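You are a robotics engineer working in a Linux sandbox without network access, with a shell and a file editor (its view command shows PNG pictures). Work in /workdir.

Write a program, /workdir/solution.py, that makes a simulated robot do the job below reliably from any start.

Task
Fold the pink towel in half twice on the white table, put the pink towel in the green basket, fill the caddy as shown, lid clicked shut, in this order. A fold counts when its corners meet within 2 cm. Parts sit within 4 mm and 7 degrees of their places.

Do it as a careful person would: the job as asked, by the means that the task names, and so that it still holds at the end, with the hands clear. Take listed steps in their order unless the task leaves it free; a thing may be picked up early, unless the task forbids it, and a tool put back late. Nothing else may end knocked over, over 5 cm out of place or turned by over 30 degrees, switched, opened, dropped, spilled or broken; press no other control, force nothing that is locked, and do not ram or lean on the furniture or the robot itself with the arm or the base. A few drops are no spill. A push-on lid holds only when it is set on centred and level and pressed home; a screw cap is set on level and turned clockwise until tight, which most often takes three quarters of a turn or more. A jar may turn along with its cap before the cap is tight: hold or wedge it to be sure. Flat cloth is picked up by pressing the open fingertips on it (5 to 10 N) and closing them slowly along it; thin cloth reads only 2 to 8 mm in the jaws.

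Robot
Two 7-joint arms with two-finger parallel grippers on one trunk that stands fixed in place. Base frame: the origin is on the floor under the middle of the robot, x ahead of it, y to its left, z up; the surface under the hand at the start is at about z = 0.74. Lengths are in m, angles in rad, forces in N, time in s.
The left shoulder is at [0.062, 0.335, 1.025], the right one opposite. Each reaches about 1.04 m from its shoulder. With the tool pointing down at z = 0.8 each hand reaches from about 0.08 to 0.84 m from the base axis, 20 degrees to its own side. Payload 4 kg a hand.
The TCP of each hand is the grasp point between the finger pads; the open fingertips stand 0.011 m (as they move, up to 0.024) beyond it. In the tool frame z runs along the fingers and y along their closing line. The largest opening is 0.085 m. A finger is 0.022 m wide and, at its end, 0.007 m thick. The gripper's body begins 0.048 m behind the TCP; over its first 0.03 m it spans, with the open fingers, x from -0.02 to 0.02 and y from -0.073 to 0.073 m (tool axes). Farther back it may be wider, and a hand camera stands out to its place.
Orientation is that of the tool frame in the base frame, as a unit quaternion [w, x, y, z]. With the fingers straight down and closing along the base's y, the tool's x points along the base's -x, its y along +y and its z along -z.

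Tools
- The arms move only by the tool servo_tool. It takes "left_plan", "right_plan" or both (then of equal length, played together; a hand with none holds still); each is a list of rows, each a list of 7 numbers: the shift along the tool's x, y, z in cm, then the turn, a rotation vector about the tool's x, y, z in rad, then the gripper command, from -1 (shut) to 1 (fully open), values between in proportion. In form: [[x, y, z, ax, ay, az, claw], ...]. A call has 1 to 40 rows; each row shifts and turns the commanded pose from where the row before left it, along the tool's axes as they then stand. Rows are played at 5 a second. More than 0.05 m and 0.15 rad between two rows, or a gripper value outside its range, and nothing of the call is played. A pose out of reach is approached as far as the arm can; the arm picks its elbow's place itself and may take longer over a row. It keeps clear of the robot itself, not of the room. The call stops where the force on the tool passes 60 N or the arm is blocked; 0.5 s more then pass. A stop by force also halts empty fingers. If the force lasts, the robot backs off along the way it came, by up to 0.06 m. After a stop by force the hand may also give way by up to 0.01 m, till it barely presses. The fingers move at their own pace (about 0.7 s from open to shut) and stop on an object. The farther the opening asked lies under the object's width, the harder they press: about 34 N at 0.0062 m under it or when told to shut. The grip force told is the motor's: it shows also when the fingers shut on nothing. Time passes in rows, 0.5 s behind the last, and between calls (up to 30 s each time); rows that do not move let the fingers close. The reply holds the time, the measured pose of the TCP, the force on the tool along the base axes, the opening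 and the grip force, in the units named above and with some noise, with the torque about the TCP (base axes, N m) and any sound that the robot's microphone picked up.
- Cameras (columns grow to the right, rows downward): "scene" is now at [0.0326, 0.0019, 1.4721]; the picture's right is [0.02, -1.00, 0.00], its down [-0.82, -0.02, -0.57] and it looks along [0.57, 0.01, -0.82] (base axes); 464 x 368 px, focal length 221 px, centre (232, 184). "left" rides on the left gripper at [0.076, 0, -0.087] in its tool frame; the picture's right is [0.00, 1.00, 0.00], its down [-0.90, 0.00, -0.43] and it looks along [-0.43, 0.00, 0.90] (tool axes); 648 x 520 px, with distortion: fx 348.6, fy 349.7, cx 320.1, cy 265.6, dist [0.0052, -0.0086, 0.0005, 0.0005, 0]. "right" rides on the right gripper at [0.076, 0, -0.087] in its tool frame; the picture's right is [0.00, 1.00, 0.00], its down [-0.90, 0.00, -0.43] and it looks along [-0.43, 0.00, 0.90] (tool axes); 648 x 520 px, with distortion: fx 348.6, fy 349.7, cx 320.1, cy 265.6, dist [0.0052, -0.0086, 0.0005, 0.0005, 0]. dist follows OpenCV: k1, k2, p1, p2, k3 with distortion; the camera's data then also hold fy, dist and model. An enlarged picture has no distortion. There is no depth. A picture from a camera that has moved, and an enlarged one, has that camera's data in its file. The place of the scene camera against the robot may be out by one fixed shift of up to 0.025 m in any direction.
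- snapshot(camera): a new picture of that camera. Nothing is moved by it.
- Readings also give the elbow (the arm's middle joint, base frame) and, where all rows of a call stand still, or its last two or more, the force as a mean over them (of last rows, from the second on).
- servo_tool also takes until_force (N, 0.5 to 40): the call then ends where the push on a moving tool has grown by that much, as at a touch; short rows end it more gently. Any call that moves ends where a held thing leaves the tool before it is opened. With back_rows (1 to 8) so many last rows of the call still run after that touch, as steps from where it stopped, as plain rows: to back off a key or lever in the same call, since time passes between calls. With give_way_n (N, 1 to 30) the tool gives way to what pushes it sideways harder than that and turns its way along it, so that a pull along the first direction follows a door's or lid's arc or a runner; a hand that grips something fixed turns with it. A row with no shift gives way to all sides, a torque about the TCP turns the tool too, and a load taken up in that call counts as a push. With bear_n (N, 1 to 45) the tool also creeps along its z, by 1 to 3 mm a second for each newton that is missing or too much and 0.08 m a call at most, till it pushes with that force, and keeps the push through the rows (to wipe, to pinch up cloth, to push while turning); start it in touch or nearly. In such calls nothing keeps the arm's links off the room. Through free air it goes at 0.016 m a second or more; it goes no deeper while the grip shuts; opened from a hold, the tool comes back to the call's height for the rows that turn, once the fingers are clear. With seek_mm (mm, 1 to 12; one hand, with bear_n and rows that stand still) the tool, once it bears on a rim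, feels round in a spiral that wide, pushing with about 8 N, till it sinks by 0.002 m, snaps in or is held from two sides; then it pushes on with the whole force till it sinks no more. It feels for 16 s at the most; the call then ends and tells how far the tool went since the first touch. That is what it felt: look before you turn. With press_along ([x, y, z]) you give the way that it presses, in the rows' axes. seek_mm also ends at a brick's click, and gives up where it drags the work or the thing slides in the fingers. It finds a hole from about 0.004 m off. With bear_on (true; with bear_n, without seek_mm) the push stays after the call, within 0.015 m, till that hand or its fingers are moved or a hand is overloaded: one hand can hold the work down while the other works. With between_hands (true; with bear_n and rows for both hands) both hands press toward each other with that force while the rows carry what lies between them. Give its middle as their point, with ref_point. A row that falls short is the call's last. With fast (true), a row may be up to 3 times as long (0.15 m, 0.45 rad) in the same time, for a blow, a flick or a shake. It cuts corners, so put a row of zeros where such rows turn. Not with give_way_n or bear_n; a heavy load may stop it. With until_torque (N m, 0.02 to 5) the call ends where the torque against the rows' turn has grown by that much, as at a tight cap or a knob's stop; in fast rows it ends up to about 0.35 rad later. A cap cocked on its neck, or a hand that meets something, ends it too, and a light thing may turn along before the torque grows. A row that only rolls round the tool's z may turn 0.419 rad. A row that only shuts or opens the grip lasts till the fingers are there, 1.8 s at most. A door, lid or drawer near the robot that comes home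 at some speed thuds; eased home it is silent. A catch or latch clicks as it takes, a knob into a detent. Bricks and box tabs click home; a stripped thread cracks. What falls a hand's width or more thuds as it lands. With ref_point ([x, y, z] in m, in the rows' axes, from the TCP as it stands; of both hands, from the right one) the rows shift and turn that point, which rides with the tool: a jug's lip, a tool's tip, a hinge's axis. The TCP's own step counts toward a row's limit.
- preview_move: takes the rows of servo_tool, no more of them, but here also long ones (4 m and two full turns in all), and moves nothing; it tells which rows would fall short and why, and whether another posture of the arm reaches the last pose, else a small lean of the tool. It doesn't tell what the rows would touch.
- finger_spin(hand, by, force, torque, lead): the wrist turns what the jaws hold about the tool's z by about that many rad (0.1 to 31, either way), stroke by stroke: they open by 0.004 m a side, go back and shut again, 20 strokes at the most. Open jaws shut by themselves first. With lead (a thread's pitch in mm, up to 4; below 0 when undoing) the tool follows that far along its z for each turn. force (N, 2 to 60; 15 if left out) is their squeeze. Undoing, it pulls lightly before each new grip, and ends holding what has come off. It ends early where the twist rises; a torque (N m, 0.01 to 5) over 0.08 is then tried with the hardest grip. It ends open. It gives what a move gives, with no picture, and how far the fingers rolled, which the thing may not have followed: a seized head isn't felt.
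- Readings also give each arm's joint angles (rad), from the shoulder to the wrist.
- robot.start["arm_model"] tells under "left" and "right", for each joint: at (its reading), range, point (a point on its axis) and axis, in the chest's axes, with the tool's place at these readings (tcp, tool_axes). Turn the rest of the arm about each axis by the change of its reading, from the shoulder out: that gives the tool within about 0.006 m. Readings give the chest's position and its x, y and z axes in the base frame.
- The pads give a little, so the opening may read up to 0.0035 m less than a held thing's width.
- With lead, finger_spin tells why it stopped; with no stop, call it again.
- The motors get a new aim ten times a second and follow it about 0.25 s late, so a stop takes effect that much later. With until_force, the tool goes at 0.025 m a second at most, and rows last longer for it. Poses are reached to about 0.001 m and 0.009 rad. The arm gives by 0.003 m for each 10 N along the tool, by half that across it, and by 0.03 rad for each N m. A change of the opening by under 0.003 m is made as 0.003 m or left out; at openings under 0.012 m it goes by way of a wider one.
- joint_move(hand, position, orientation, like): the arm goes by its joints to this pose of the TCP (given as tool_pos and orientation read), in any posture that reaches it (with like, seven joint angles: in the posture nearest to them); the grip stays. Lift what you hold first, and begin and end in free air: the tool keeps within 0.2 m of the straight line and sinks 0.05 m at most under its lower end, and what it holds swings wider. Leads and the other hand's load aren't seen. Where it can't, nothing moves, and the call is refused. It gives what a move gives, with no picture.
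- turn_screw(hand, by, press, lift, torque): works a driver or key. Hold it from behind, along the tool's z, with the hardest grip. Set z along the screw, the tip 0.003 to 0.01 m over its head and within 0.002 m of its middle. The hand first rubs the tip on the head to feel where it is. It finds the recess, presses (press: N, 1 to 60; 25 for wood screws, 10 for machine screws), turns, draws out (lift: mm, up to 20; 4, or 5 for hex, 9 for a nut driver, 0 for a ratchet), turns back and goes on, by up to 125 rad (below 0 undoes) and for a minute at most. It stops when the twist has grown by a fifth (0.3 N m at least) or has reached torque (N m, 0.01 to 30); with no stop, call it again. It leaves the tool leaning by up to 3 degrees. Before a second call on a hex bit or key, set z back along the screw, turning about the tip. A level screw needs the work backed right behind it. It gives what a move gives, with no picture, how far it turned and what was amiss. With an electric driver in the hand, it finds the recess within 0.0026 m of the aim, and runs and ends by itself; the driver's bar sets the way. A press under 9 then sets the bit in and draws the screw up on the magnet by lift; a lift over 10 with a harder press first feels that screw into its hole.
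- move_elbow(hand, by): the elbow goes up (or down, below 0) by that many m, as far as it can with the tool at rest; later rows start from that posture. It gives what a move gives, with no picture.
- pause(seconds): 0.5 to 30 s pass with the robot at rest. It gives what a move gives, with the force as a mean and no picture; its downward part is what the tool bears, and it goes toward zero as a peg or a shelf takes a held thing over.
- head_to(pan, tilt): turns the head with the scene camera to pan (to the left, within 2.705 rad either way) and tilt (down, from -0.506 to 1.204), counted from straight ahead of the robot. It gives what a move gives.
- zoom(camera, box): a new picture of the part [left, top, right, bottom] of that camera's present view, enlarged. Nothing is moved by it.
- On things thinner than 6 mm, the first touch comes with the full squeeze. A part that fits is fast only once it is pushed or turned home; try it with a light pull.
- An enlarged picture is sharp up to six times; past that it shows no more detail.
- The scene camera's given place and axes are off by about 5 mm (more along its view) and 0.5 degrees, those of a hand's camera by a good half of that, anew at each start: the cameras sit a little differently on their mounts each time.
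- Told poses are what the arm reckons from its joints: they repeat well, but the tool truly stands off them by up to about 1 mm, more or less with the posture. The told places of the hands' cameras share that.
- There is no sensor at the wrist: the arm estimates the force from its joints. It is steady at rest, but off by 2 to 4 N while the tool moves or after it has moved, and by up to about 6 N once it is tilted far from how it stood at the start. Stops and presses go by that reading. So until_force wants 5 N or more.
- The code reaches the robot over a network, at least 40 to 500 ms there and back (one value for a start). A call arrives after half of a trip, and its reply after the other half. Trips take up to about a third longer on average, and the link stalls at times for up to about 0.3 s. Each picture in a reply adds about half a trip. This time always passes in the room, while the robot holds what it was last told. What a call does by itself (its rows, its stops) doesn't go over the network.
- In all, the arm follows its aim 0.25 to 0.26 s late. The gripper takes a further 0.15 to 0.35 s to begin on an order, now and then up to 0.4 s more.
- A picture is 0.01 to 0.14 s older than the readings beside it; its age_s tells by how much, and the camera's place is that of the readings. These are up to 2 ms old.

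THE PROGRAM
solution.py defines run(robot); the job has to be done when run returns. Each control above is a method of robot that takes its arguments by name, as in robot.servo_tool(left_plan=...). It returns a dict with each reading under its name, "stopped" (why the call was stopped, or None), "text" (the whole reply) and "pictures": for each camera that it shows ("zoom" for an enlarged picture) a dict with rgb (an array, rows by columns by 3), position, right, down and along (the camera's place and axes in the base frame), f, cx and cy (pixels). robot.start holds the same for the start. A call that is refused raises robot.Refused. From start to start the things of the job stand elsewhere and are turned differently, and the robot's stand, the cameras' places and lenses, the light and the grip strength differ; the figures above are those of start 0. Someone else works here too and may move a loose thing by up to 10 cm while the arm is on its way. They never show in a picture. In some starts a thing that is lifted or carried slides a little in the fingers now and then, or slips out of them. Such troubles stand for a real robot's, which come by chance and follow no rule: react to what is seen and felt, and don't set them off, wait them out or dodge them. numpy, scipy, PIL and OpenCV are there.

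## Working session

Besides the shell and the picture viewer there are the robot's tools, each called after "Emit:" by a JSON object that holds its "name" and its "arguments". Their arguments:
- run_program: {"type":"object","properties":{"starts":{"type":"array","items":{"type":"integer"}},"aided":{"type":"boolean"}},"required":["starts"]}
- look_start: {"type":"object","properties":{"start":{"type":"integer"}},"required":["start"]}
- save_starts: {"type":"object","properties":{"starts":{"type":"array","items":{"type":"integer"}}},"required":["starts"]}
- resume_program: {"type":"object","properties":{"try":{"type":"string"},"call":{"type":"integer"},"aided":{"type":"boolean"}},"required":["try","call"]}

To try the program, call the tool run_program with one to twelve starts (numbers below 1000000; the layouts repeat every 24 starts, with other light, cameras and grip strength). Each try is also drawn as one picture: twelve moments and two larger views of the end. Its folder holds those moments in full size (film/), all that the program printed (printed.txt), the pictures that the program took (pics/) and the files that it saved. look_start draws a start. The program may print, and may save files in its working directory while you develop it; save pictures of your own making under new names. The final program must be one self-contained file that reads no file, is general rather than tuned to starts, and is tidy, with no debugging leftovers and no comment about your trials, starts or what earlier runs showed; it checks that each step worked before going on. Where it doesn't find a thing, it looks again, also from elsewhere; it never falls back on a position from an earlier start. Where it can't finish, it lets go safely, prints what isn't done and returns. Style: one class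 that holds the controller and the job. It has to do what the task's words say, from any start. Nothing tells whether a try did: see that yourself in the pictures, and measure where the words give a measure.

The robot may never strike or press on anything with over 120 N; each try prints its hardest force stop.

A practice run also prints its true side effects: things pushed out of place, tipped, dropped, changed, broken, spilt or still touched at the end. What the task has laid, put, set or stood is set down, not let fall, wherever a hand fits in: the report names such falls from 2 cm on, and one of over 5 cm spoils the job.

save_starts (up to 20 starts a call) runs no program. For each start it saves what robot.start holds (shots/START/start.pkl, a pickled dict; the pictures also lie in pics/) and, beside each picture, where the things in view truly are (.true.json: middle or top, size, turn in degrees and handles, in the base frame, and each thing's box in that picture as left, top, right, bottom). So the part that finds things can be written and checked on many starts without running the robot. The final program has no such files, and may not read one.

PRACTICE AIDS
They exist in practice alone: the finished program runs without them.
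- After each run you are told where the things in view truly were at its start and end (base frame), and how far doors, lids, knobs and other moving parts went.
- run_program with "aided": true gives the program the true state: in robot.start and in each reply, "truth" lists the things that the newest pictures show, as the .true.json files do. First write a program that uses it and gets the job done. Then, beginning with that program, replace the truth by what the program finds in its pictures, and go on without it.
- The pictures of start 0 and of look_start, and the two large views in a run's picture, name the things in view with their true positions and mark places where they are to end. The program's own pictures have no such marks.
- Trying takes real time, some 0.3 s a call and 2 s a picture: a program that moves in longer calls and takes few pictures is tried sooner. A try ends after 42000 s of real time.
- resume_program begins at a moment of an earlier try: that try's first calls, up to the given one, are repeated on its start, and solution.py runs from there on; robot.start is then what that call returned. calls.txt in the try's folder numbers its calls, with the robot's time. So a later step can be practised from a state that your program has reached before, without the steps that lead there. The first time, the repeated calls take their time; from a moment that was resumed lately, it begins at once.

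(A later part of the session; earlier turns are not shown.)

```bash
cd /workdir; cat src/a_head.py
```

```text
"""Folds the pink towel twice, puts it into the green basket and fills the wash caddy."""
import itertools
import math
import re
from types import SimpleNamespace

import cv2
import numpy as np
from scipy import ndimage, optimize
from scipy.spatial.transform import Rotation

HANDS = ("left", "right")
OTHER = {"left": "right", "right": "left"}
SIDE = {"left": 1.0, "right": -1.0}
UP = np.array([0.0, 0.0, 1.0])

# The robot.
FULL_OPENING = 0.085
WRIST_TO_TCP = 0.3095
UPPER_ARM = 0.4208
FOREARM = 0.3143
WRIST_SPAN = (0.25, 0.715)
WRIST_BEND = 1.98
WRIST_ROLL = 2.85
CAMERA_PLACE = np.array([0.076, 0.0, -0.087])
TRAVEL_Z = 0.99


def unit(v):
    v = np.asarray(v, float)
    return v / max(np.linalg.norm(v), 1e-12)


def wrap(angle, period=2 * math.pi):
    return (angle + period / 2) % period - period / 2


def heading(v):
    return math.atan2(v[1], v[0])


def way(angle):
    return np.array([math.cos(angle), math.sin(angle)])


def across(v):
    return np.array([-v[1], v[0]])


def at(xy, z):
    return np.array([xy[0], xy[1], z], float)


def turn(vector):
    return Rotation.from_rotvec(vector).as_matrix()


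def turn_vector(matrix):
    return Rotation.from_matrix(matrix).as_rotvec()


def tool_axes(yaw, lean=(0.0, 0.0)):
    """A downward tool whose camera stands out towards yaw; lean swings the fingers that way (rad)."""
    return turn([lean[1], -lean[0], 0]) @ turn([0, 0, yaw]) @ np.diag([1.0, -1.0, -1.0])


def yaw_and_lean(axes):
    lean = unit(axes[:2, 2]) * math.acos(np.clip(-axes[2, 2], -1, 1))
    return heading((turn([-lean[1], lean[0], 0]) @ axes)[:, 0]), lean


def claw(opening):
    return float(np.clip(2 * opening / FULL_OPENING - 1, -1, 1))
```

```bash
cd /workdir && cat src/b2_things.py | sed -n 1,115p; cat src/b4_cloth.py
```

```text
def loft(rings):
    """Points round a convex body, from rings of (height, half length, half width, corner radius)."""
    angles = np.radians([quarter + step for quarter in (0, 90, 180, 270) for step in (0, 15, 30, 45, 60, 75, 90)])
    signs = np.repeat([[1, 1], [-1, 1], [-1, -1], [1, -1]], 7, axis=0)
    return np.vstack([np.column_stack([signs * [x - r, y - r] + r * np.column_stack([np.cos(angles), np.sin(angles)]),
                                       np.full(len(angles), z)]) for z, x, y, r in rings])


def rounded_box(x, y, height, r):
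    edge = [(0, r), (0.3 * r, 0.3 * r), (r, 0)]
    return loft([(z, x - inset, y - inset, r - inset) for rise, inset in edge for z in (rise, height - rise)])


def skin(thing):
    """Points close together all round a thing."""
    return np.vstack([np.linspace(piece, np.roll(piece, -1, 0), 12).reshape(-1, 3) for piece in thing.pieces])


def caddy_edges():
    """The edges of the caddy's top: points, the way from the top over the edge, and whether a hole lies there."""
    found = []
    for middle, half, hole in (((0, 0), CADDY[:2] / 2, 0), (PARTS["dish"].place, (0.0435, 0.0292), 0),
                               (PARTS["comb"].place, (0.0152, 0.0042), 1)):
        for side in (np.array([1, 0]), np.array([0, 1]), np.array([-1, 0]), np.array([0, -1])):
            length = abs(across(side) @ half) - 0.002
            for s in np.linspace(-length, length, int(length / (0.0015 if hole else 0.003)) + 1):
                found.append([*(middle + side * half + s * across(side)), CADDY[2], *(-side if hole else side), hole])
    for key, radius in (("mug", 0.0266), ("tube", 0.0162), ("brush", 0.0081)):
        for angle in np.linspace(0, 2 * math.pi, 14 + int(700 * radius), endpoint=False):
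            found.append([*(PARTS[key].place + radius * way(angle)), CADDY[2], *-way(angle), 1])
    found = np.array(found)
    return found[:, :3], np.column_stack([found[:, 3:5], np.zeros(len(found))]), found[:, 5] > 0


# Colours: the range of hue (degrees) and of saturation.
COLOURS = {"blue": (205, 226, 0.50, 2), "light blue": (172, 217, 0.17, 0.52), "yellow": (38, 66, 0.24, 2),
           "red": (-8, 10, 0.38, 2), "green": (95, 175, 0.22, 2), "brown": (7, 30, 0.22, 0.66),
           "orange": (14, 46, 0.36, 2), "pink": (-42, -7, 0.2, 0.7), "mint": (92, 178, 0.125, 2)}

# The parts in the leaflet's order, each in its own frame with the origin under its foot. pieces: convex bodies;
# core: points inside its coloured portion; cover: the share of its outline that has its colour; turns: the turns that
# leave it the same (0: all); place: where it goes in the caddy's frame; rim and seat: the heights over the table at
# which its foot goes in and comes to rest; grip: the height of the fingertips over its foot, and its width there;
# facing: the camera's heading against it; nestle: the side of its hole against which it is stood, if it can't stand.
PARTS = {
    "dish": SimpleNamespace(
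        name="soap dish", colour="blue", cover=1.0, turns=2, place=np.array([-0.0717, 0.0]),
        rim=0.036, seat=0.030, grip=0.0085, width=0.056, facing=0.0, nestle=0,
        pieces=[np.vstack([rounded_box(0.0422, 0.0277, 0.0135, 0.003), loft([(0.0195, 0.0394, 0.0249, 0.001)])])],
        core=[(x, y, 0.012) for x in (-0.036, -0.012, 0.012, 0.036) for y in (-0.022, 0, 0.022)]),
    "soap": SimpleNamespace(
        name="soap", colour="yellow", cover=1.0, turns=2, place=np.array([-0.0717, 0.0]),
        rim=0.0495, seat=0.034, grip=0.0165, width=0.04, facing=0.0, nestle=0,
        pieces=[rounded_box(0.034, 0.02, 0.027, 0.006)],
        core=[(x, y, 0.018) for x in (-0.029, 0, 0.029) for y in (-0.016, 0, 0.016)]),
    "lid": SimpleNamespace(
        name="lid", colour="light blue", cover=1.0, turns=2, place=np.array([-0.0717, 0.0]),
        rim=0.0495, seat=0.044, grip=0.005, width=0.056, facing=0.0, nestle=0,
        pieces=[rounded_box(0.0425, 0.028, 0.023, 0.0035)],
        core=[(x, y, 0.018) for x in (-0.037, -0.012, 0.012, 0.037) for y in (-0.023, 0, 0.023)]),
    "mug": SimpleNamespace(
        name="mug", colour="red", cover=1.0, turns=0, place=np.array([0.0092, 0.0]),
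        rim=0.036, seat=0.006, grip=0.055, width=0.056, facing=0.0, nestle=0,
        pieces=[loft([(z, r, r, r) for z, r in ((0, 0.022), (0.003, 0.0245), (0.088, 0.0285))])],
        core=[(*(0.021 * way(k * math.pi / 3)), z) for k in range(6) for z in (0.012, 0.078)]),
    "tube": SimpleNamespace(
        name="toothpaste", colour="mint", cover=0.36, turns=2, place=np.array([0.0642, 0.0]),
        rim=0.036, seat=0.006, grip=0.092, width=0.011, facing=0.0, nestle=0,
        pieces=[loft([(0, 0.0135, 0.0118, 0.011), (0.002, 0.015, 0.0132, 0.0125), (0.022, 0.015, 0.0132, 0.0125),
                      (0.043, 0.016, 0.0122, 0.0122), (0.061, 0.0175, 0.0104, 0.0104), (0.124, 0.0225, 0.001, 0.001)])],
        core=[(*(0.011 * way(k * math.pi / 2)), z) for k in range(4) for z in (0.008, 0.052)]
        + [(x, 0, 0.121) for x in (-0.018, -0.006, 0.006, 0.018)]),
    "comb": SimpleNamespace(
        name="comb", colour="brown", cover=0.8, turns=1, place=np.array([0.103, 0.020]),
        rim=0.036, seat=0.006, grip=0.117, width=0.006, facing=math.pi, nestle=1,
        pieces=[rounded_box(0.014, 0.003, 0.15, 0.002)],
        core=[(x, 0, z) for x in (-0.01, 0, 0.01) for z in (0.045, 0.08, 0.11, 0.143)]),
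    "brush": SimpleNamespace(
        name="toothbrush", colour="orange", cover=0.9, turns=1, place=np.array([0.1033, -0.018]),
        rim=0.036, seat=0.006, grip=0.146, width=0.011, facing=math.pi / 2, nestle=-1,
        pieces=[loft([(z, r, r, r) for z, r in ((0, 0.004), (0.004, 0.0065), (0.092, 0.0065), (0.126, 0.0028))]),
                loft([(z, 0.0028, 0.0028, 0.0028) for z in (0.126, 0.151)]),
                rounded_box(0.0054, 0.0028, 0.027, 0.002) + [0, 0, 0.151]],
        core=[(0, 0, z) for z in (0.05, 0.065, 0.08, 0.095, 0.11, 0.13, 0.145)]),
}
THINGS = {**PARTS, "caddy": SimpleNamespace(name="caddy", turns=2, grip=0.008, width=0.078, facing=0.0,
                                            pieces=[rounded_box(0.124, 0.039, 0.036, 0.001)])}
TABLE_Z = 0.74
TRAY_Z = 0.744
TRAY = np.array([0.24, 0.30])
DISH_ON_TRAY = np.array([-0.054, -0.095])
RIM_Z = 0.78
CLOTH_Z = 0.744
TOWEL = np.array([0.34, 0.255])
CADDY = np.array([0.248, 0.078, 0.036])
CADDY_EDGES = caddy_edges()

# Ways to take a corner of the towel: how far from its tip, with what opening and how leant the fingers come down,
# how deep and how hard, the height under which they have to get, and the height at which its outline lies.
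ACROSS = {"depth": 0.738, "force": 14, "ceiling": 0.77, "level": CLOTH_Z, "leans": {"left": 0.15, "right": 0.15}}
GRABS = {name: SimpleNamespace(**{**ACROSS, **values}) for name, values in {
    "first": {"bite": 0.02, "width": 0.045, "depth": 0.7405, "leans": {"left": 0.0}},
    "top": {"bite": 0.042, "width": 0.04, "depth": 0.744, "force": 6, "ceiling": 0.82, "leans": {"left": 0.0}},
    "single": {"bite": 0.016, "width": 0.058},
    "double": {"bite": 0.019, "width": 0.068, "level": 0.747, "leans": {"left": 0.0, "right": 0.3}},
    "stack": {"bite": 0.03, "width": 0.084, "level": 0.752}}.items()}
LANE_MARGINS = (0.042, 0.022)
HELD_GAP = 0.0013
FOLD_INSET = 0.015
FOLD_SKEW = 0.01
FOLD_SLACK = 0.014
FOLDED_LENGTH = 0.168
BEND_WIDTHS = np.array([0.133, 0.13])


def patches(picture, colour, middle, half, z, cell=0.001):
    """The outlines of a colour's patches on a level, largest first, each with whether its points are true edges."""
    grid = lattice(middle, half, cell)
    mask = cv2.GaussianBlur(laid_out(picture, tint(picture, colour), grid, z), (0, 0), 0.001 / cell) > 0.5
    seen = cv2.erode(np.uint8(laid_out(picture, picture["open"], grid, z) > 0.99), np.ones((5, 5)), borderValue=0)
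    disc = cv2.getStructuringElement(cv2.MORPH_ELLIPSE, (int(0.004 / cell) | 1,) * 2)
    mask = cv2.morphologyEx(cv2.morphologyEx(np.uint8(mask), cv2.MORPH_CLOSE, disc), cv2.MORPH_OPEN, disc)
    rings = sorted(cv2.findContours(mask, cv2.RETR_EXTERNAL, cv2.CHAIN_APPROX_NONE)[0], key=cv2.contourArea, reverse=True)
    return [(grid[ring[:, 0, 1], ring[:, 0, 0]], seen[ring[:, 0, 1], ring[:, 0, 0]] > 0)
            for ring in rings if cv2.contourArea(ring) * cell ** 2 > 0.001]


def area(outline):
    return cv2.contourArea(np.float32(outline))


def bounding_box(outline):
    """The middle of the smallest rectangle round an outline, its size along about x and about y, and its yaw."""
    corners = cv2.boxPoints(cv2.minAreaRect(np.float32(outline * 1000))) / 1000
    yaw = wrap(heading(corners[1] - corners[0]), math.pi / 2)
    return corners.mean(0).astype(float), np.ptp(corners @ turn([0, 0, yaw])[:2, :2], axis=0), yaw


def corners_of(outline, seen, arm=0.036):
    """An outline's outer corners: the tip, the way inward, the angle, and how far its sides are from straight."""
    run = np.concatenate([[0], np.cumsum(np.linalg.norm(np.diff(outline[::3], axis=0), axis=1))])
    along = np.arange(0, run[-1], 0.002)
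    points = np.column_stack([np.interp(along, run, values) for values in outline[::3].T])
    seen = np.interp(along, run, seen[::3]) > 0.99
    count = int(arm / 0.002)
    before, after = np.roll(points, count, 0) - points, np.roll(points, -count, 0) - points
    sense = np.sign(cv2.contourArea(np.float32(points), True))
    angles = np.arctan2(sense * (after[:, 0] * before[:, 1] - after[:, 1] * before[:, 0]),
                        np.sum(before * after, 1)) % (2 * math.pi)
    found = []
    for i in np.flatnonzero((angles <= ndimage.minimum_filter1d(angles, count | 1, mode="wrap")) & (angles < 2.4)):
        if not seen[(i + np.arange(-count * 2 // 3, count * 2 // 3)) % len(points)].all():
            continue
        sides = [points[(i + k * np.arange(3, count + 1)) % len(points)] for k in (-1, 1)]
        middles = [side.mean(0) for side in sides]
        ways = [np.linalg.svd(side - middle)[2][0] for side, middle in zip(sides, middles)]
        ways = [line * np.sign(line @ (middle - points[i])) for line, middle in zip(ways, middles)]
        tip = middles[0] + ways[0] * np.linalg.lstsq(np.column_stack([ways[0], -ways[1]]), middles[1] - middles[0],
                                                     rcond=None)[0][0]
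        blunt = np.linalg.norm(tip - points[i])
        found.append(SimpleNamespace(
            tip=points[i] + unit(tip - points[i]) * min(blunt, 0.004), inward=unit(ways[0] + ways[1]),
            angle=math.acos(np.clip(ways[0] @ ways[1], -1, 1)),
            flaw=max(np.std((side - middle) @ across(line)) for side, middle, line in zip(sides, middles, ways))
            + 0.2 * max(blunt - 0.004, 0)))
    return found


def towel_in(picture, middle, half, z=CLOTH_Z):
    """The towel's outline near a place and its corners."""
    found = patches(picture, "pink", middle, half, z)
    found = [patch for patch in found if area(patch[0]) > 0.2 * area(found[0][0])]
    return (found[0][0] if found else None), [corner for patch in found for corner in corners_of(*patch)]


def strayed(corner, corners, reach, otherwise):
    """How far from where it was expected a corner lies among those that were seen."""
    return min((other.tip - corner.tip for other in corners if other.inward @ corner.inward > 0.9
                and math.dist(other.tip, corner.tip) < reach), key=np.linalg.norm, default=otherwise)


def crease(picture, start, end):
    """How plainly a line shows on the cloth between two places, as the edge of an upper layer does."""
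    side = across(unit(end - start))
    strip = np.linspace(start, end, 30)[:, None] + np.arange(-0.02, 0.02, 0.001)[:, None] * side
    light = laid_out(picture, np.log(picture["smooth"].mean(2) + 20), strip, CLOTH_Z + 0.005)
    cloth = ndimage.minimum_filter1d(laid_out(picture, tint(picture, "pink"), strip, CLOTH_Z + 0.005), 7) > 0.5
    return np.median(np.max(cloth * ndimage.gaussian_filter(light, (1, 1.2), order=(0, 2)), 1))


def border(picture, start, end, reach, z):
    """The towel's straight edge near the line from start to end, with the cloth on its right: two points, or None."""
    along = unit(end - start)
    points = []
    for outline, seen in patches(picture, "pink", (start + end) / 2, math.dist(start, end) / 2 + reach + 0.02, z):
        tangents = (np.roll(outline, 4, 0) - np.roll(outline, -4, 0)) * np.sign(cv2.contourArea(np.float32(outline), True))
        share, aside = (outline - start) @ along / math.dist(start, end), (outline - start) @ across(along)
        keep = seen & (np.abs(share - 0.5) < 0.5) & (np.abs(aside) < reach)
        points += list(np.column_stack([share, aside])[keep & (tangents @ along > 0.85 * np.linalg.norm(tangents, axis=1))])
    if len(points) < 20:
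        return None
    share, aside = np.transpose(points)
    fit = optimize.least_squares(lambda ends: np.append(np.interp(share, [0, 1], ends) - aside, 0.05 * np.diff(ends)),
                                 [np.median(aside)] * 2, loss="cauchy", f_scale=0.002)
    return np.array([start, end]) + np.outer(fit.x, across(along))
```

```bash
cd /workdir && cat src/c_motion.py; cat src/g_whole.py
```

```text
def columns(points):
    """Points, thinned out, with those that lie under them."""
    points = np.unique(np.round(points / 0.002), axis=0) * 0.002
    points = points[np.append(np.diff(points[:, :2], axis=0).any(1), True)]
    return np.vstack([points - drop * UP for drop in np.arange(0, points[:, 2].max() - TABLE_Z, 0.015)])


def room(place, axes, opening, points):
    """How far the gripper in a pose, with its camera and wrist, is from points."""
    x, y, z = ((points - place) @ axes).T
    inner, tip = opening / 2, fingertip(opening)
    tiers = [(-0.0115, 0.0115, inner + 0.0145, tip), (-0.014, 0.014, inner + 0.03, tip - 0.04),
             (-0.02, 0.02, inner + 0.04, -0.048), (-0.04, 0.1, 0.04, -0.07), (-0.07, 0.09, 0.05, -0.12)]
    return min(np.maximum.reduce([back - x, x - front, np.abs(y) - side, z - end]).min()
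               for back, front, side, end in tiers)


class Job:
    """The controller of both arms and the job that they do. A step that didn't work raises RuntimeError."""

    def __init__(self, robot):
        self.robot = robot
        self.state = dict(robot.start)
        self.opening = {hand: FULL_OPENING for hand in HANDS}
        self.shoulder = {hand: np.array([0.06, 0.33 * SIDE[hand], self.state["chest position"][2]]) for hand in HANDS}
        self.mount = {hand: np.zeros(6) for hand in HANDS}
        self.scene = self.view = prepared(robot.start["pictures"]["scene"])
        self.scene_shift = np.zeros(2)
        self.basket = self.tray = self.caddy = self.lane = self.caddy_spot = self.stack = None
        self.loose, self.filled, self.heard = {}, [], ""
        self.facing = {hand: 0.0 for hand in HANDS}
        self.bite = {hand: 0.0 for hand in HANDS}

    # ------------------------------------------------------------------ motion

    def call(self, name, **arguments):
        reply = getattr(self.robot, name)(**arguments)
        self.state.update(reply)
        self.heard += str(reply.get("heard", ""))
        return reply

    def pose(self, hand):
        w, x, y, z = self.state[hand + "_orientation"]
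        return np.array(self.state[hand + "_tool_pos"]), Rotation.from_quat([x, y, z, w]).as_matrix()

    def gap(self, hand):
        return self.state[hand + "_opening"]

    def tips(self, hand):
        return placed(self.pose(hand), [0, 0, fingertip(self.gap(hand))])

    def posture(self, hand, place, axes):
        """The joint angles that come nearest to a pose with the elbow up, and how far it is out of reach."""
        wrist = place - WRIST_TO_TCP * axes[:, 2] - self.shoulder[hand]
        span, outward = np.linalg.norm(wrist), unit(wrist[:2])
        bend = math.acos(np.clip((span ** 2 - UPPER_ARM ** 2 - FOREARM ** 2) / (2 * UPPER_ARM * FOREARM), -1, 1))
        lift = math.acos(wrist[2] / span) - math.atan2(FOREARM * math.sin(bend), UPPER_ARM + FOREARM * math.cos(bend))
        forearm = at(outward * math.sin(lift + bend), math.cos(lift + bend))
        yaw, lean = yaw_and_lean(axes)
        angles = [-SIDE[hand] * heading(wrist), lift, 0.0, bend, 0.0, math.pi - lift - bend - lean @ outward,
                  -SIDE[hand] * wrap(yaw - heading(wrist))]
        return angles, max(span - WRIST_SPAN[1], WRIST_SPAN[0] - span,
                           0.2 * (math.acos(forearm @ axes[:, 2]) - WRIST_BEND))

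    def roll(self, hand, place, axes):
        """How far the last joint is from the middle of its range in a pose."""
        return -SIDE[hand] * self.posture(hand, place, axes)[0][6]

    def reaching(self, hand, tips, yaw, lean=(0.0, 0.0), opening=0.0, along=None):
        """A waypoint with the fingertips at a place, leant no more than the arm needs to get there."""
        along = unit((tips - self.shoulder[hand])[:2]) if along is None else along
        options = []
        for extra in sorted(np.arange(-0.8, 0.81, 0.025), key=abs):
            axes = tool_axes(yaw, lean + extra * along)
            place = tips - fingertip(opening) * axes[:, 2]
            options.append((self.posture(hand, place, axes)[1], (place, axes, opening)))
            if options[-1][0] <= 0:
                break
        return min(options, key=lambda option: option[0])[1]

    def leg(self, hand, start, goal, roll):
        """Poses between two poses, as a function of 0..1, turning the way that the wrist allows."""
        (yaw0, lean0), (yaw1, lean1) = yaw_and_lean(start[1]), yaw_and_lean(goal[1])
        swing = wrap(yaw1 - yaw0)
        end_roll = roll + swing + wrap(self.roll(hand, *goal) - self.roll(hand, *start) - swing)
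        if abs(end_roll) > math.pi and abs(swing) > 0.5:
            swing -= math.copysign(2 * math.pi, end_roll)
            end_roll = wrap(end_roll)

        def between(s):
            return (start[0] + s * (goal[0] - start[0]), tool_axes(yaw0 + s * swing, lean0 + s * (lean1 - lean0)))

        return between, math.hypot(swing, np.linalg.norm(lean1 - lean0)), end_roll

    def rows(self, paths, step):
        """Each hand's servo rows through its waypoints, the waypoint that each row is bound for, and the last places."""
        plans, bound = {hand: [] for hand in paths}, []
        now = {hand: (*self.pose(hand), self.opening[hand]) for hand in paths}
        roll = {hand: -SIDE[hand] * self.state[hand + "_joint angles"][6] for hand in paths}
        for number, waypoints in enumerate(zip(*paths.values())):
            legs, count = {}, 1
            for hand, waypoint in zip(paths, waypoints):
                goal = [old if new is None else new for old, new in zip(now[hand], waypoint)]
                between, angle, roll[hand] = self.leg(hand, now[hand][:2], goal[:2], roll[hand])
                count = max(count, math.ceil(np.linalg.norm(goal[0] - now[hand][0]) / step), math.ceil(angle / 0.14))
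                legs[hand] = between, now[hand][2], goal[2]
                now[hand] = goal
            bound += [number] * count
            for hand, (between, first, last) in legs.items():
                for i in range(count):
                    (place, axes), (next_place, next_axes) = between(i / count), between((i + 1) / count)
                    plans[hand].append([*(100 * axes.T @ (next_place - place)), *turn_vector(axes.T @ next_axes),
                                        claw(first + (last - first) * (i + 1) / count)])
        return plans, bound, {hand: goal[0] for hand, goal in now.items()}

    def follow(self, paths, step=0.04, rest=0, resumes=6, **options):
        """Leads the hands through their waypoints (place, axes, opening; None keeps a value); tells of a stop.

        A stop for a thing that left the tool doesn't count while the fingers still have something between them.
        """
        plans, bound, ends = self.rows(paths, step)
        for plan in plans.values():
            plan += [[0.0] * 6 + plan[-1][6:]] * rest
        for first in range(0, len(bound) + rest, 40):
            part = {hand: np.array(plan[first:first + 40]).tolist() for hand, plan in plans.items()}
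            reply = self.call("servo_tool", **{hand + "_plan": plan for hand, plan in part.items()}, **options)
            row = re.search(r"row (\d+)", reply["stopped"] or "")
            row = max(int(row[1]) - 1, 0) if row else -1
            for hand, plan in part.items():
                self.opening[hand] = (plan[min(row, len(plan) - 1)][6] + 1) / 2 * FULL_OPENING
            if reply["stopped"] or "out of reach" in reply["text"]:
                break
        if resumes and "left the tool" in (reply["stopped"] or "") and min(map(self.gap, paths)) > HELD_GAP:
            number = bound[min(first + max(row, 0), len(bound) - 1)]
            return self.follow({hand: path[number:] for hand, path in paths.items()}, step, rest, resumes - 1, **options)
        short = any(np.linalg.norm(self.pose(hand)[0] - ends[hand]) > 0.025 for hand in paths)
        if "left" in paths:
            self.tuck_elbow("left")
        return reply["stopped"] or ("a hand fell short" if short else None)

    def tuck_elbow(self, hand):
        """Brings an elbow that has wandered outward back up."""
        wrist = placed(self.pose(hand), [0, 0, -WRIST_TO_TCP]) - self.shoulder[hand]
        elbow = np.array(self.state[hand + "_elbow"]) - self.shoulder[hand]
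        if SIDE[hand] * elbow[:2] @ across(unit(wrist[:2])) > 0.04 and SIDE[hand] * elbow[1] > 0.01:
            self.call("move_elbow", hand=hand, by=0.05)

    def move(self, hand, place=None, axes=None, opening=None, **options):
        return self.follow({hand: [(place, axes, opening)]}, **options)

    def shift(self, hand, by, **options):
        return self.move(hand, self.pose(hand)[0] + by, **options)

    def rise(self, *hands):
        """Takes the hands straight up to the height at which they travel."""
        if any(self.tips(hand)[2] < TRAVEL_Z - 0.02 for hand in hands):
            self.follow({hand: [self.reaching(hand, at(self.tips(hand), max(self.tips(hand)[2], TRAVEL_Z)),
                                              *yaw_and_lean(self.pose(hand)[1]), self.opening[hand])]
                         for hand in hands}, step=0.048)

    def swing(self, hand, place, axes, opening=None):
        """Takes an empty hand up and by its joints over a pose, which also puts its elbow up."""
        self.rise(hand)
        tips = place + fingertip(self.opening[hand]) * axes[:, 2]
        place, axes, _ = self.reaching(hand, at(tips, max(tips[2], TRAVEL_Z)), *yaw_and_lean(axes), self.opening[hand])
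        x, y, z, w = Rotation.from_matrix(axes).as_quat()
        try:
            self.call("joint_move", hand=hand, position=place.tolist(), orientation=[float(v) for v in (w, x, y, z)],
                      like=[float(v) for v in self.posture(hand, place, axes)[0]])
        except self.robot.Refused:
            self.move(hand, place, axes)
        if opening is not None and abs(opening - self.opening[hand]) > 0.001:
            self.move(hand, opening=opening)

    def park(self, *hands):
        """Takes empty hands out of the scene camera's view of the table's middle."""
        self.rise(*hands)
        for hand in hands:
            aside = -0.33 if hand == "right" else 0.3 if self.basket is None else np.clip(self.basket[0][1], 0.25, 0.5)
            if np.linalg.norm(self.pose(hand)[0] - [0.38, aside, 1.08]) > 0.02:
                self.swing(hand, np.array([0.38, aside, 1.08]), tool_axes(0))

    # ------------------------------------------------------------------ the whole job

    def hands_free(self):
        """Lowers whatever a hand still holds till it rests, lets go and takes the hands up."""
        for hand in HANDS:
            if self.holds(hand):
                self.shift(hand, (CLOTH_Z + 0.02 - self.tips(hand)[2]) * UP, step=0.005, until_force=8)
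            if self.opening[hand] == 0:
                self.move(hand, opening=min(self.gap(hand) + 0.03, FULL_OPENING), rest=1)
        self.rise(*HANDS)

    def do_towel(self, todo):
        slid = self.clear_lane()
        try:
            self.fold_and_stow()
            del todo[:2]
        finally:
            self.hands_free()
            if slid > 0.03:
                self.slide_basket(-slid)

    def work(self):
        todo = ["fold the towel", "put the towel in the basket"] + [f"set in the {part.name}" for part in PARTS.values()]
        try:
            self.survey()
            self.do_towel(todo)
            self.park("left")
            self.measure_caddy()
            self.find_parts(PARTS, self.tray[0][:2], (0.2, 0.26))
            for key in PARTS:
                self.fill(key)
                del todo[0]
        except (RuntimeError, self.robot.Refused) as failure:
            print(f"Stopped, because {failure}. Not done: {', '.join(todo)}.")
        self.hands_free()
```

```bash
cd /workdir && cat dev/tw.py dev/ov.py dev/h9.py; cat dev/dbg.py
```

```text
def K(s): return np.array(s.known['pink towel']['own_corners'])
def name_corners(s):
    c=K(s); o=np.argsort(-c[:,1]); l=sorted(o[:2],key=lambda i:c[i,2]); pair={0:1,1:0,2:3,3:2}
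    s.ids=[l[0],l[1],pair[l[1]],pair[l[0]]]
def spread(c): return max(math.dist(a[:2],b[:2]) for a in c for b in c)
def report(s,tag):
    c=K(s)[s.ids]
    if tag=='fold1': s.log('##',tag,'D-A',((c[1]-c[0])*1000).round(),'C-B',((c[2]-c[3])*1000).round(),'AB %.0f'%(1000*math.dist(c[0],c[3])))
    else: s.log('##',tag,'A',c[0],'D C B',*[((x-c[0])*1000).round() for x in c[1:]],'spread %.0f'%(1000*spread(c)))
    return c
RUN=int(os.getcwd().split('/')[-1].split('_')[0]) if os.getcwd().split('/')[-1][:3].isdigit() else 0
def state9(s):
    s.lane=SimpleNamespace(left=.2035,right=-.205,front=.395,middle=np.array([.545,.0335])); s.basket=(np.array([.505,.336]),np.array([.218,.247]),.07); s.scene_shift=np.array([.003,.006])
def look9(s,tag):
    s.overview(K(s)[s.ids][0][:2]+[0.07,-0.03],0.17); return report(s,tag)
def flip(s,swing=math.pi/4,endR=-0.02,endL=-0.06,apart=0.015,drag=0.03,zend=0.764,zs=0.767,fwd=0.1,o1=0.016,bite=0.019):
    shape = s.folded_shape(TOWEL * [0.5, 1], CLOTH_Z + 0.004)
    s.facing = {"left": math.pi, "right": 0.0}
    seen=s.take_corners({hand: shape[SIDE[hand], -1] for hand in HANDS}, SimpleNamespace(**{**vars(GRABS["double"]),'bite':bite}))
    st = {hand: (s.tips(hand), *yaw_and_lean(s.pose(hand)[1])) for hand in HANDS}
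    over = unit(sum(side[1] * corner.tip for side, corner in shape.items())); ahead=-across(over)
    def W(h,along,z,share=1,opening=0.,ap=0.):
        tips,yaw,lean=st[h]
        if h=='right': lean=lean+min(1,2*share)*(0.3*ahead-lean)
        return s.reaching(h,at(tips[:2]+along*over+SIDE[h]*ap/2*ahead,z),yaw+SIDE[h]*swing*share,lean,opening)
    s.carry([{h:W(h,a,z,k,0,apart*k) for h in HANDS} for a,z,k in ((0,.765,0),(-drag,.78,0),(0.03-drag,.80,.3),(0.08-drag,.81,.7),(0.11-drag,.805,1))],0.02)
    c=look9(s,'mid'); s.picture('right')
    edge={h:(c[0][:2]-st[h][0][:2])@over for h in HANDS}; s.log('## edge',edge)
    end={'right':edge['right']+endR,'left':edge['right']+0.015+endL}
    s.carry([{h:W(h,end[h]-0.025,.795,1,0,apart) for h in HANDS},{h:W(h,end[h],zend,1,0,apart) for h in HANDS}],0.015)
    s.picture('right'); report(s,'held')
    s.follow({h:[W(h,end[h]+.001,zend,1,o1,apart)] for h in HANDS},rest=2)
    s.follow({h:[W(h,end[h]+fwd/2,zs,1,.025,apart+0.01),W(h,end[h]+fwd,zs+.003,1,.03,apart+0.03),W(h,end[h]+fwd,.86,1,.03,apart+0.04)] for h in HANDS},step=0.012)
    s.shift("right", [-0.02, -0.14, 0.1]); s.park(*HANDS)
    return look9(s,'flipped'),over
def relay(s,over,bite=0.024,width=0.068,back=0.02,zl=0.79,zr=0.764):
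    c=K(s)[s.ids]; ahead=-across(over); inward=unit(ahead-over); top=c[2:,:2].mean(0)
    s.facing['left']=0.
    s.take_corners({'left':SimpleNamespace(tip=top,inward=inward)},SimpleNamespace(**{**vars(GRABS['double']),'bite':bite-0.005,'width':width,'leans':{'left':0.1}}),look=False)
    t,yaw,lean=s.tips('left')[:2],*yaw_and_lean(s.pose('left')[1]); rel=t-top
    P=lambda xy,z,o=0.:{'left':s.reaching('left',at(xy,z),yaw,lean,o)}
    c=look9(s,'regrabbed'); goal=c[:2,:2].mean(0)+rel
    s.carry([P(t,.77),P((t+goal)/2,zl),P(goal-back*over,zl+.005)],0.015)
    c=look9(s,'back'); goal=c[:2,:2].mean(0)+rel
    s.carry([P(goal-0.008*over,zr+.012),P(goal,zr)],0.008); look9(s,'placed')
    s.let_go('left'); s.park('left'); c=look9(s,'released'); s.corner_view(SimpleNamespace(tip=c[0][:2]))
def run(robot):
    s=Dev(robot); state9(s)
    def go():
        s.snap(); name_corners(s); report(s,'fold1')
        c,over=flip(s); relay(s,over)
    guarded(s,go)


import os, time, pickle, sys, traceback
LAYOUTS=np.array([[0.473, 0.22, 0.521, -0.319], [0.479, 0.34, 0.529, -0.356], [0.424, 0.423, 0.453, -0.273], [0.515, 0.506, 0.549, -0.132], [0.473, 0.264, 0.532, -0.273], [0.392, 0.378, 0.427, -0.282], [0.507, 0.388, 0.559, -0.274], [0.416, 0.31, 0.47, -0.32], [0.522, 0.251, 0.573, -0.357], [0.505, 0.333, 0.561, -0.355], [0.456, 0.418, 0.503, -0.248], [0.463, 0.36, 0.52, -0.316], [0.409, 0.326, 0.462, -0.325], [0.516, 0.428, 0.586, -0.244], [0.489, 0.419, 0.509, -0.261], [0.416, 0.336, 0.494, -0.355], [0.527, 0.295, 0.544, -0.336], [0.41, 0.602, 0.479, -0.041], [0.526, 0.603, 0.554, 0.016], [0.451, 0.39, 0.517, -0.307], [0.462, 0.342, 0.523, -0.31], [0.527, 0.315, 0.56, -0.353], [0.53, 0.296, 0.573, -0.362], [0.386, 0.478, 0.422, -0.144]])

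NAMES={'dish':'blue soap dish','soap':'yellow soap','lid':'soap dish lid','mug':'red tooth mug','tube':'toothpaste tube','comb':'wooden comb','brush':'orange toothbrush','caddy':'wash caddy'}
HT={'dish':.0195,'soap':.027,'lid':.023,'mug':.088,'tube':.124,'comb':.15,'brush':.178,'caddy':.036}
def fmt(v):
    if isinstance(v,SimpleNamespace): return '<'+' '.join(k+'='+fmt(x) for k,x in vars(v).items() if k in('tip','angle','flaw','inward','space','neighbour'))+'>'
    if isinstance(v,dict): return '{'+' '.join('%s:%s'%(k,fmt(x)) for k,x in list(v.items())[:4])+'}' if 'rgb' not in v else 'pic'
    if isinstance(v,(list,tuple)): return '('+' '.join(fmt(x) for x in v[:5])+')'
    if isinstance(v,np.ndarray): return '['+' '.join('%.4g'%round(x,4) for x in v.ravel())+']' if v.size<=6 else 'A'
    if isinstance(v,float): return '%.4g'%v
    return 'f' if callable(v) else str(v)
class Dev(Job):
    def __init__(s,robot):
        s.t0=time.time(); s.calls=0; s.logf=open('log.txt','w'); s.depth=0; s.known={}; s.state=dict(robot.start)
        if 'scene' not in robot.start.get('pictures',{}): robot.start['pictures']=robot.snapshot(camera='scene')['pictures']; s.calls=1
        super().__init__(robot); s.note(robot.start)
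        for h in HANDS:
            if s.state[h+'_opening']<0.083: s.opening[h]=0. if s.state[h+'_gripper_force']>3 else s.state[h+'_opening']
        try:
            v=[*s.known['green basket']['centre'][:2],*s.known['grey toiletries tray']['centre'][:2]]; s.layout=int(np.argmin(np.linalg.norm(LAYOUTS-v,axis=1)))
        except KeyError: s.layout=-1
    def note(s,r):
        for t in r.get('truth') or []:
            if 'centre' in t: s.known[t['name']]={**t,'call':s.calls}
    def log(s,*a):
        print('[%d %.0fs r%.0f]'%(s.calls,s.state['time'],time.time()-s.t0),' '*s.depth,*[fmt(x) for x in a],file=s.logf,flush=True)
    def T(s,key):
        t=s.known.get(NAMES.get(key,key)); return t if t and t['call']>=s.calls-1 else None
    def err(s,key,pose):
        t=s.T(key)
        if t is None or pose is None: return 'n/a'
        c=placed(pose,[0,-0.0025*(key=='brush'),HT[key]/2])
        return 'err%s yaw%.0f tilt%.1f/%d'%(fmt(((c-t['centre'])*1000).round(1)),math.degrees(wrap(heading(pose[1][:,0])-math.radians(t['yaw']),math.pi)),math.degrees(math.acos(min(pose[1][2,2],1))),t['tilt'])
    def call(s,name,**k):
        s.calls+=1; r=super().call(name,**k); s.note(r)
        if name in ('snapshot','zoom'):
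            f=sys._getframe(1)
            while f.f_code.co_name in('picture','look','overview','wrapped','<listcomp>','<dictcomp>','see_towel'): f=f.f_back
            p=r['pictures']['zoom' if name=='zoom' else k['camera']]; os.makedirs('my',exist_ok=True); n='my/%03d_%s'%(s.calls,f.f_code.co_name)
            cv2.imwrite(n+'.png',p['rgb'][:,:,::-1]); pickle.dump(({a:v for a,v in p.items() if a!='rgb'},r.get('truth'),{h:s.pose(h) for h in HANDS},k['camera']),open(n+'.pkl','wb'))
            t=s.T('pink towel')
            if t and not s.filled and s.caddy is None and t['call']==s.calls: s.log('TOWEL',' '.join(fmt(np.array(c)) for c in t['own_corners']),'open',t.get('lies_open'),'top',t.get('top_z'),'SPREAD',max(math.dist(a[:2],b[:2]) for a in t['own_corners'] for b in t['own_corners']))
        else:
            with open('moves.pkl','ab') as f: pickle.dump((s.calls,name,k,None,{a:b for a,b in r.items() if a not in ('pictures','truth')}),f)
        extra=[l for l in r['text'].split('\n') if not l.startswith(('left_','right_','chest','head','time','taken','left joints allow','right joints allow','stops so far','hardest press')) and 'cx and cy' not in l]
        if extra: s.log('>',name,' | '.join(e[:110] for e in extra))
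        return r
    def snap(s,tag=None):
        if s.lane is not None: s.overview(s.lane.middle,0.3)
def traced(name,after=None):
    f=getattr(Job,name)
    def wrapped(s,*a,**k):
        if not after: s.log(name,*[x for x in a if not isinstance(x,tuple)])
        s.depth+=1
        try: r=f(s,*a,**k)
        except Exception as e: s.depth-=1; s.log('!!',name,repr(e)); raise
        s.depth-=1
        if after: s.log(name,*after(s,r,*a,**k))
        return r
    setattr(Dev,name,wrapped)
for n in 'survey clear_lane set_aside move_caddy pick insert press_lid fill lift_towel lift_by hang_anew spread_out hang_and_lay first_fold second_fold put_in_basket slide_basket hands_free let_go'.split(): traced(n)
traced('find_basket',lambda s,r,*a:(s.basket,s.T('green basket') and s.T('green basket')['centre']))
traced('mark_lane',lambda s,r:(s.lane.left,s.lane.right,s.lane.front,s.lane.middle))
traced('find_parts',lambda s,r,*a:('missing',r,'; '.join(k+' '+s.err(k,p) for k,p in s.loose.items())))
traced('seen',lambda s,r,key,*a:(key,s.err(key,r)))
traced('best_grip',lambda s,r,key:(key,r))
traced('close_in',lambda s,r,key,a:(key,a,'->',r,s.tips('right')))
traced('still_there',lambda s,r,key,p,b:(key,r,s.err(key,p)))
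traced('measure_caddy',lambda s,r:(s.err('caddy',s.caddy),s.mount['right']*1000))
traced('in_hand',lambda s,r,key,h:(key,'held',r[0][0],'same' if r[0] is h else '','gap',s.gap('right'),s.err(key,composed(s.pose('right'),r[0])),'| caddy',s.err('caddy',s.caddy),'| foot',composed(s.pose('right'),r[0])[0][2]-TABLE_Z))
traced('check_seat',lambda s,r,key,b:(key,s.err(key,seated(PARTS[key],s.caddy))))
traced('take_corners',lambda s,r,c,*a,**k:(r,'gaps',[s.gap(h) for h in c],[s.tips(h) for h in c]))
traced('seen_anew',lambda s,r,h,c,z:(h,c.tip,'->',r))
traced('gather',lambda s,r,hands,w:([s.gap(h) for h in hands],[s.tips(h) for h in hands]))
traced('carry',lambda s,r,w,*a:([s.gap(h) for h in w[0]],[s.tips(h) for h in w[0]]))
traced('near_corners',lambda s,r:(r,))
traced('trail',lambda s,r,*a:(r[1][:3],))
traced('upper_corner',lambda s,r:(r,))
traced('folded_shape',lambda s,r,*a:([c.tip for c in r.values()],))
traced('lying_half',lambda s,r,h:(h.corner,h.yaw,None if r is None else r*1000))
traced('check_corners',lambda s,r,*a:(r,))
def guarded(s,f):
    try: f()
    except Exception as e: s.log('END',traceback.format_exc()); print('END',repr(e))
```

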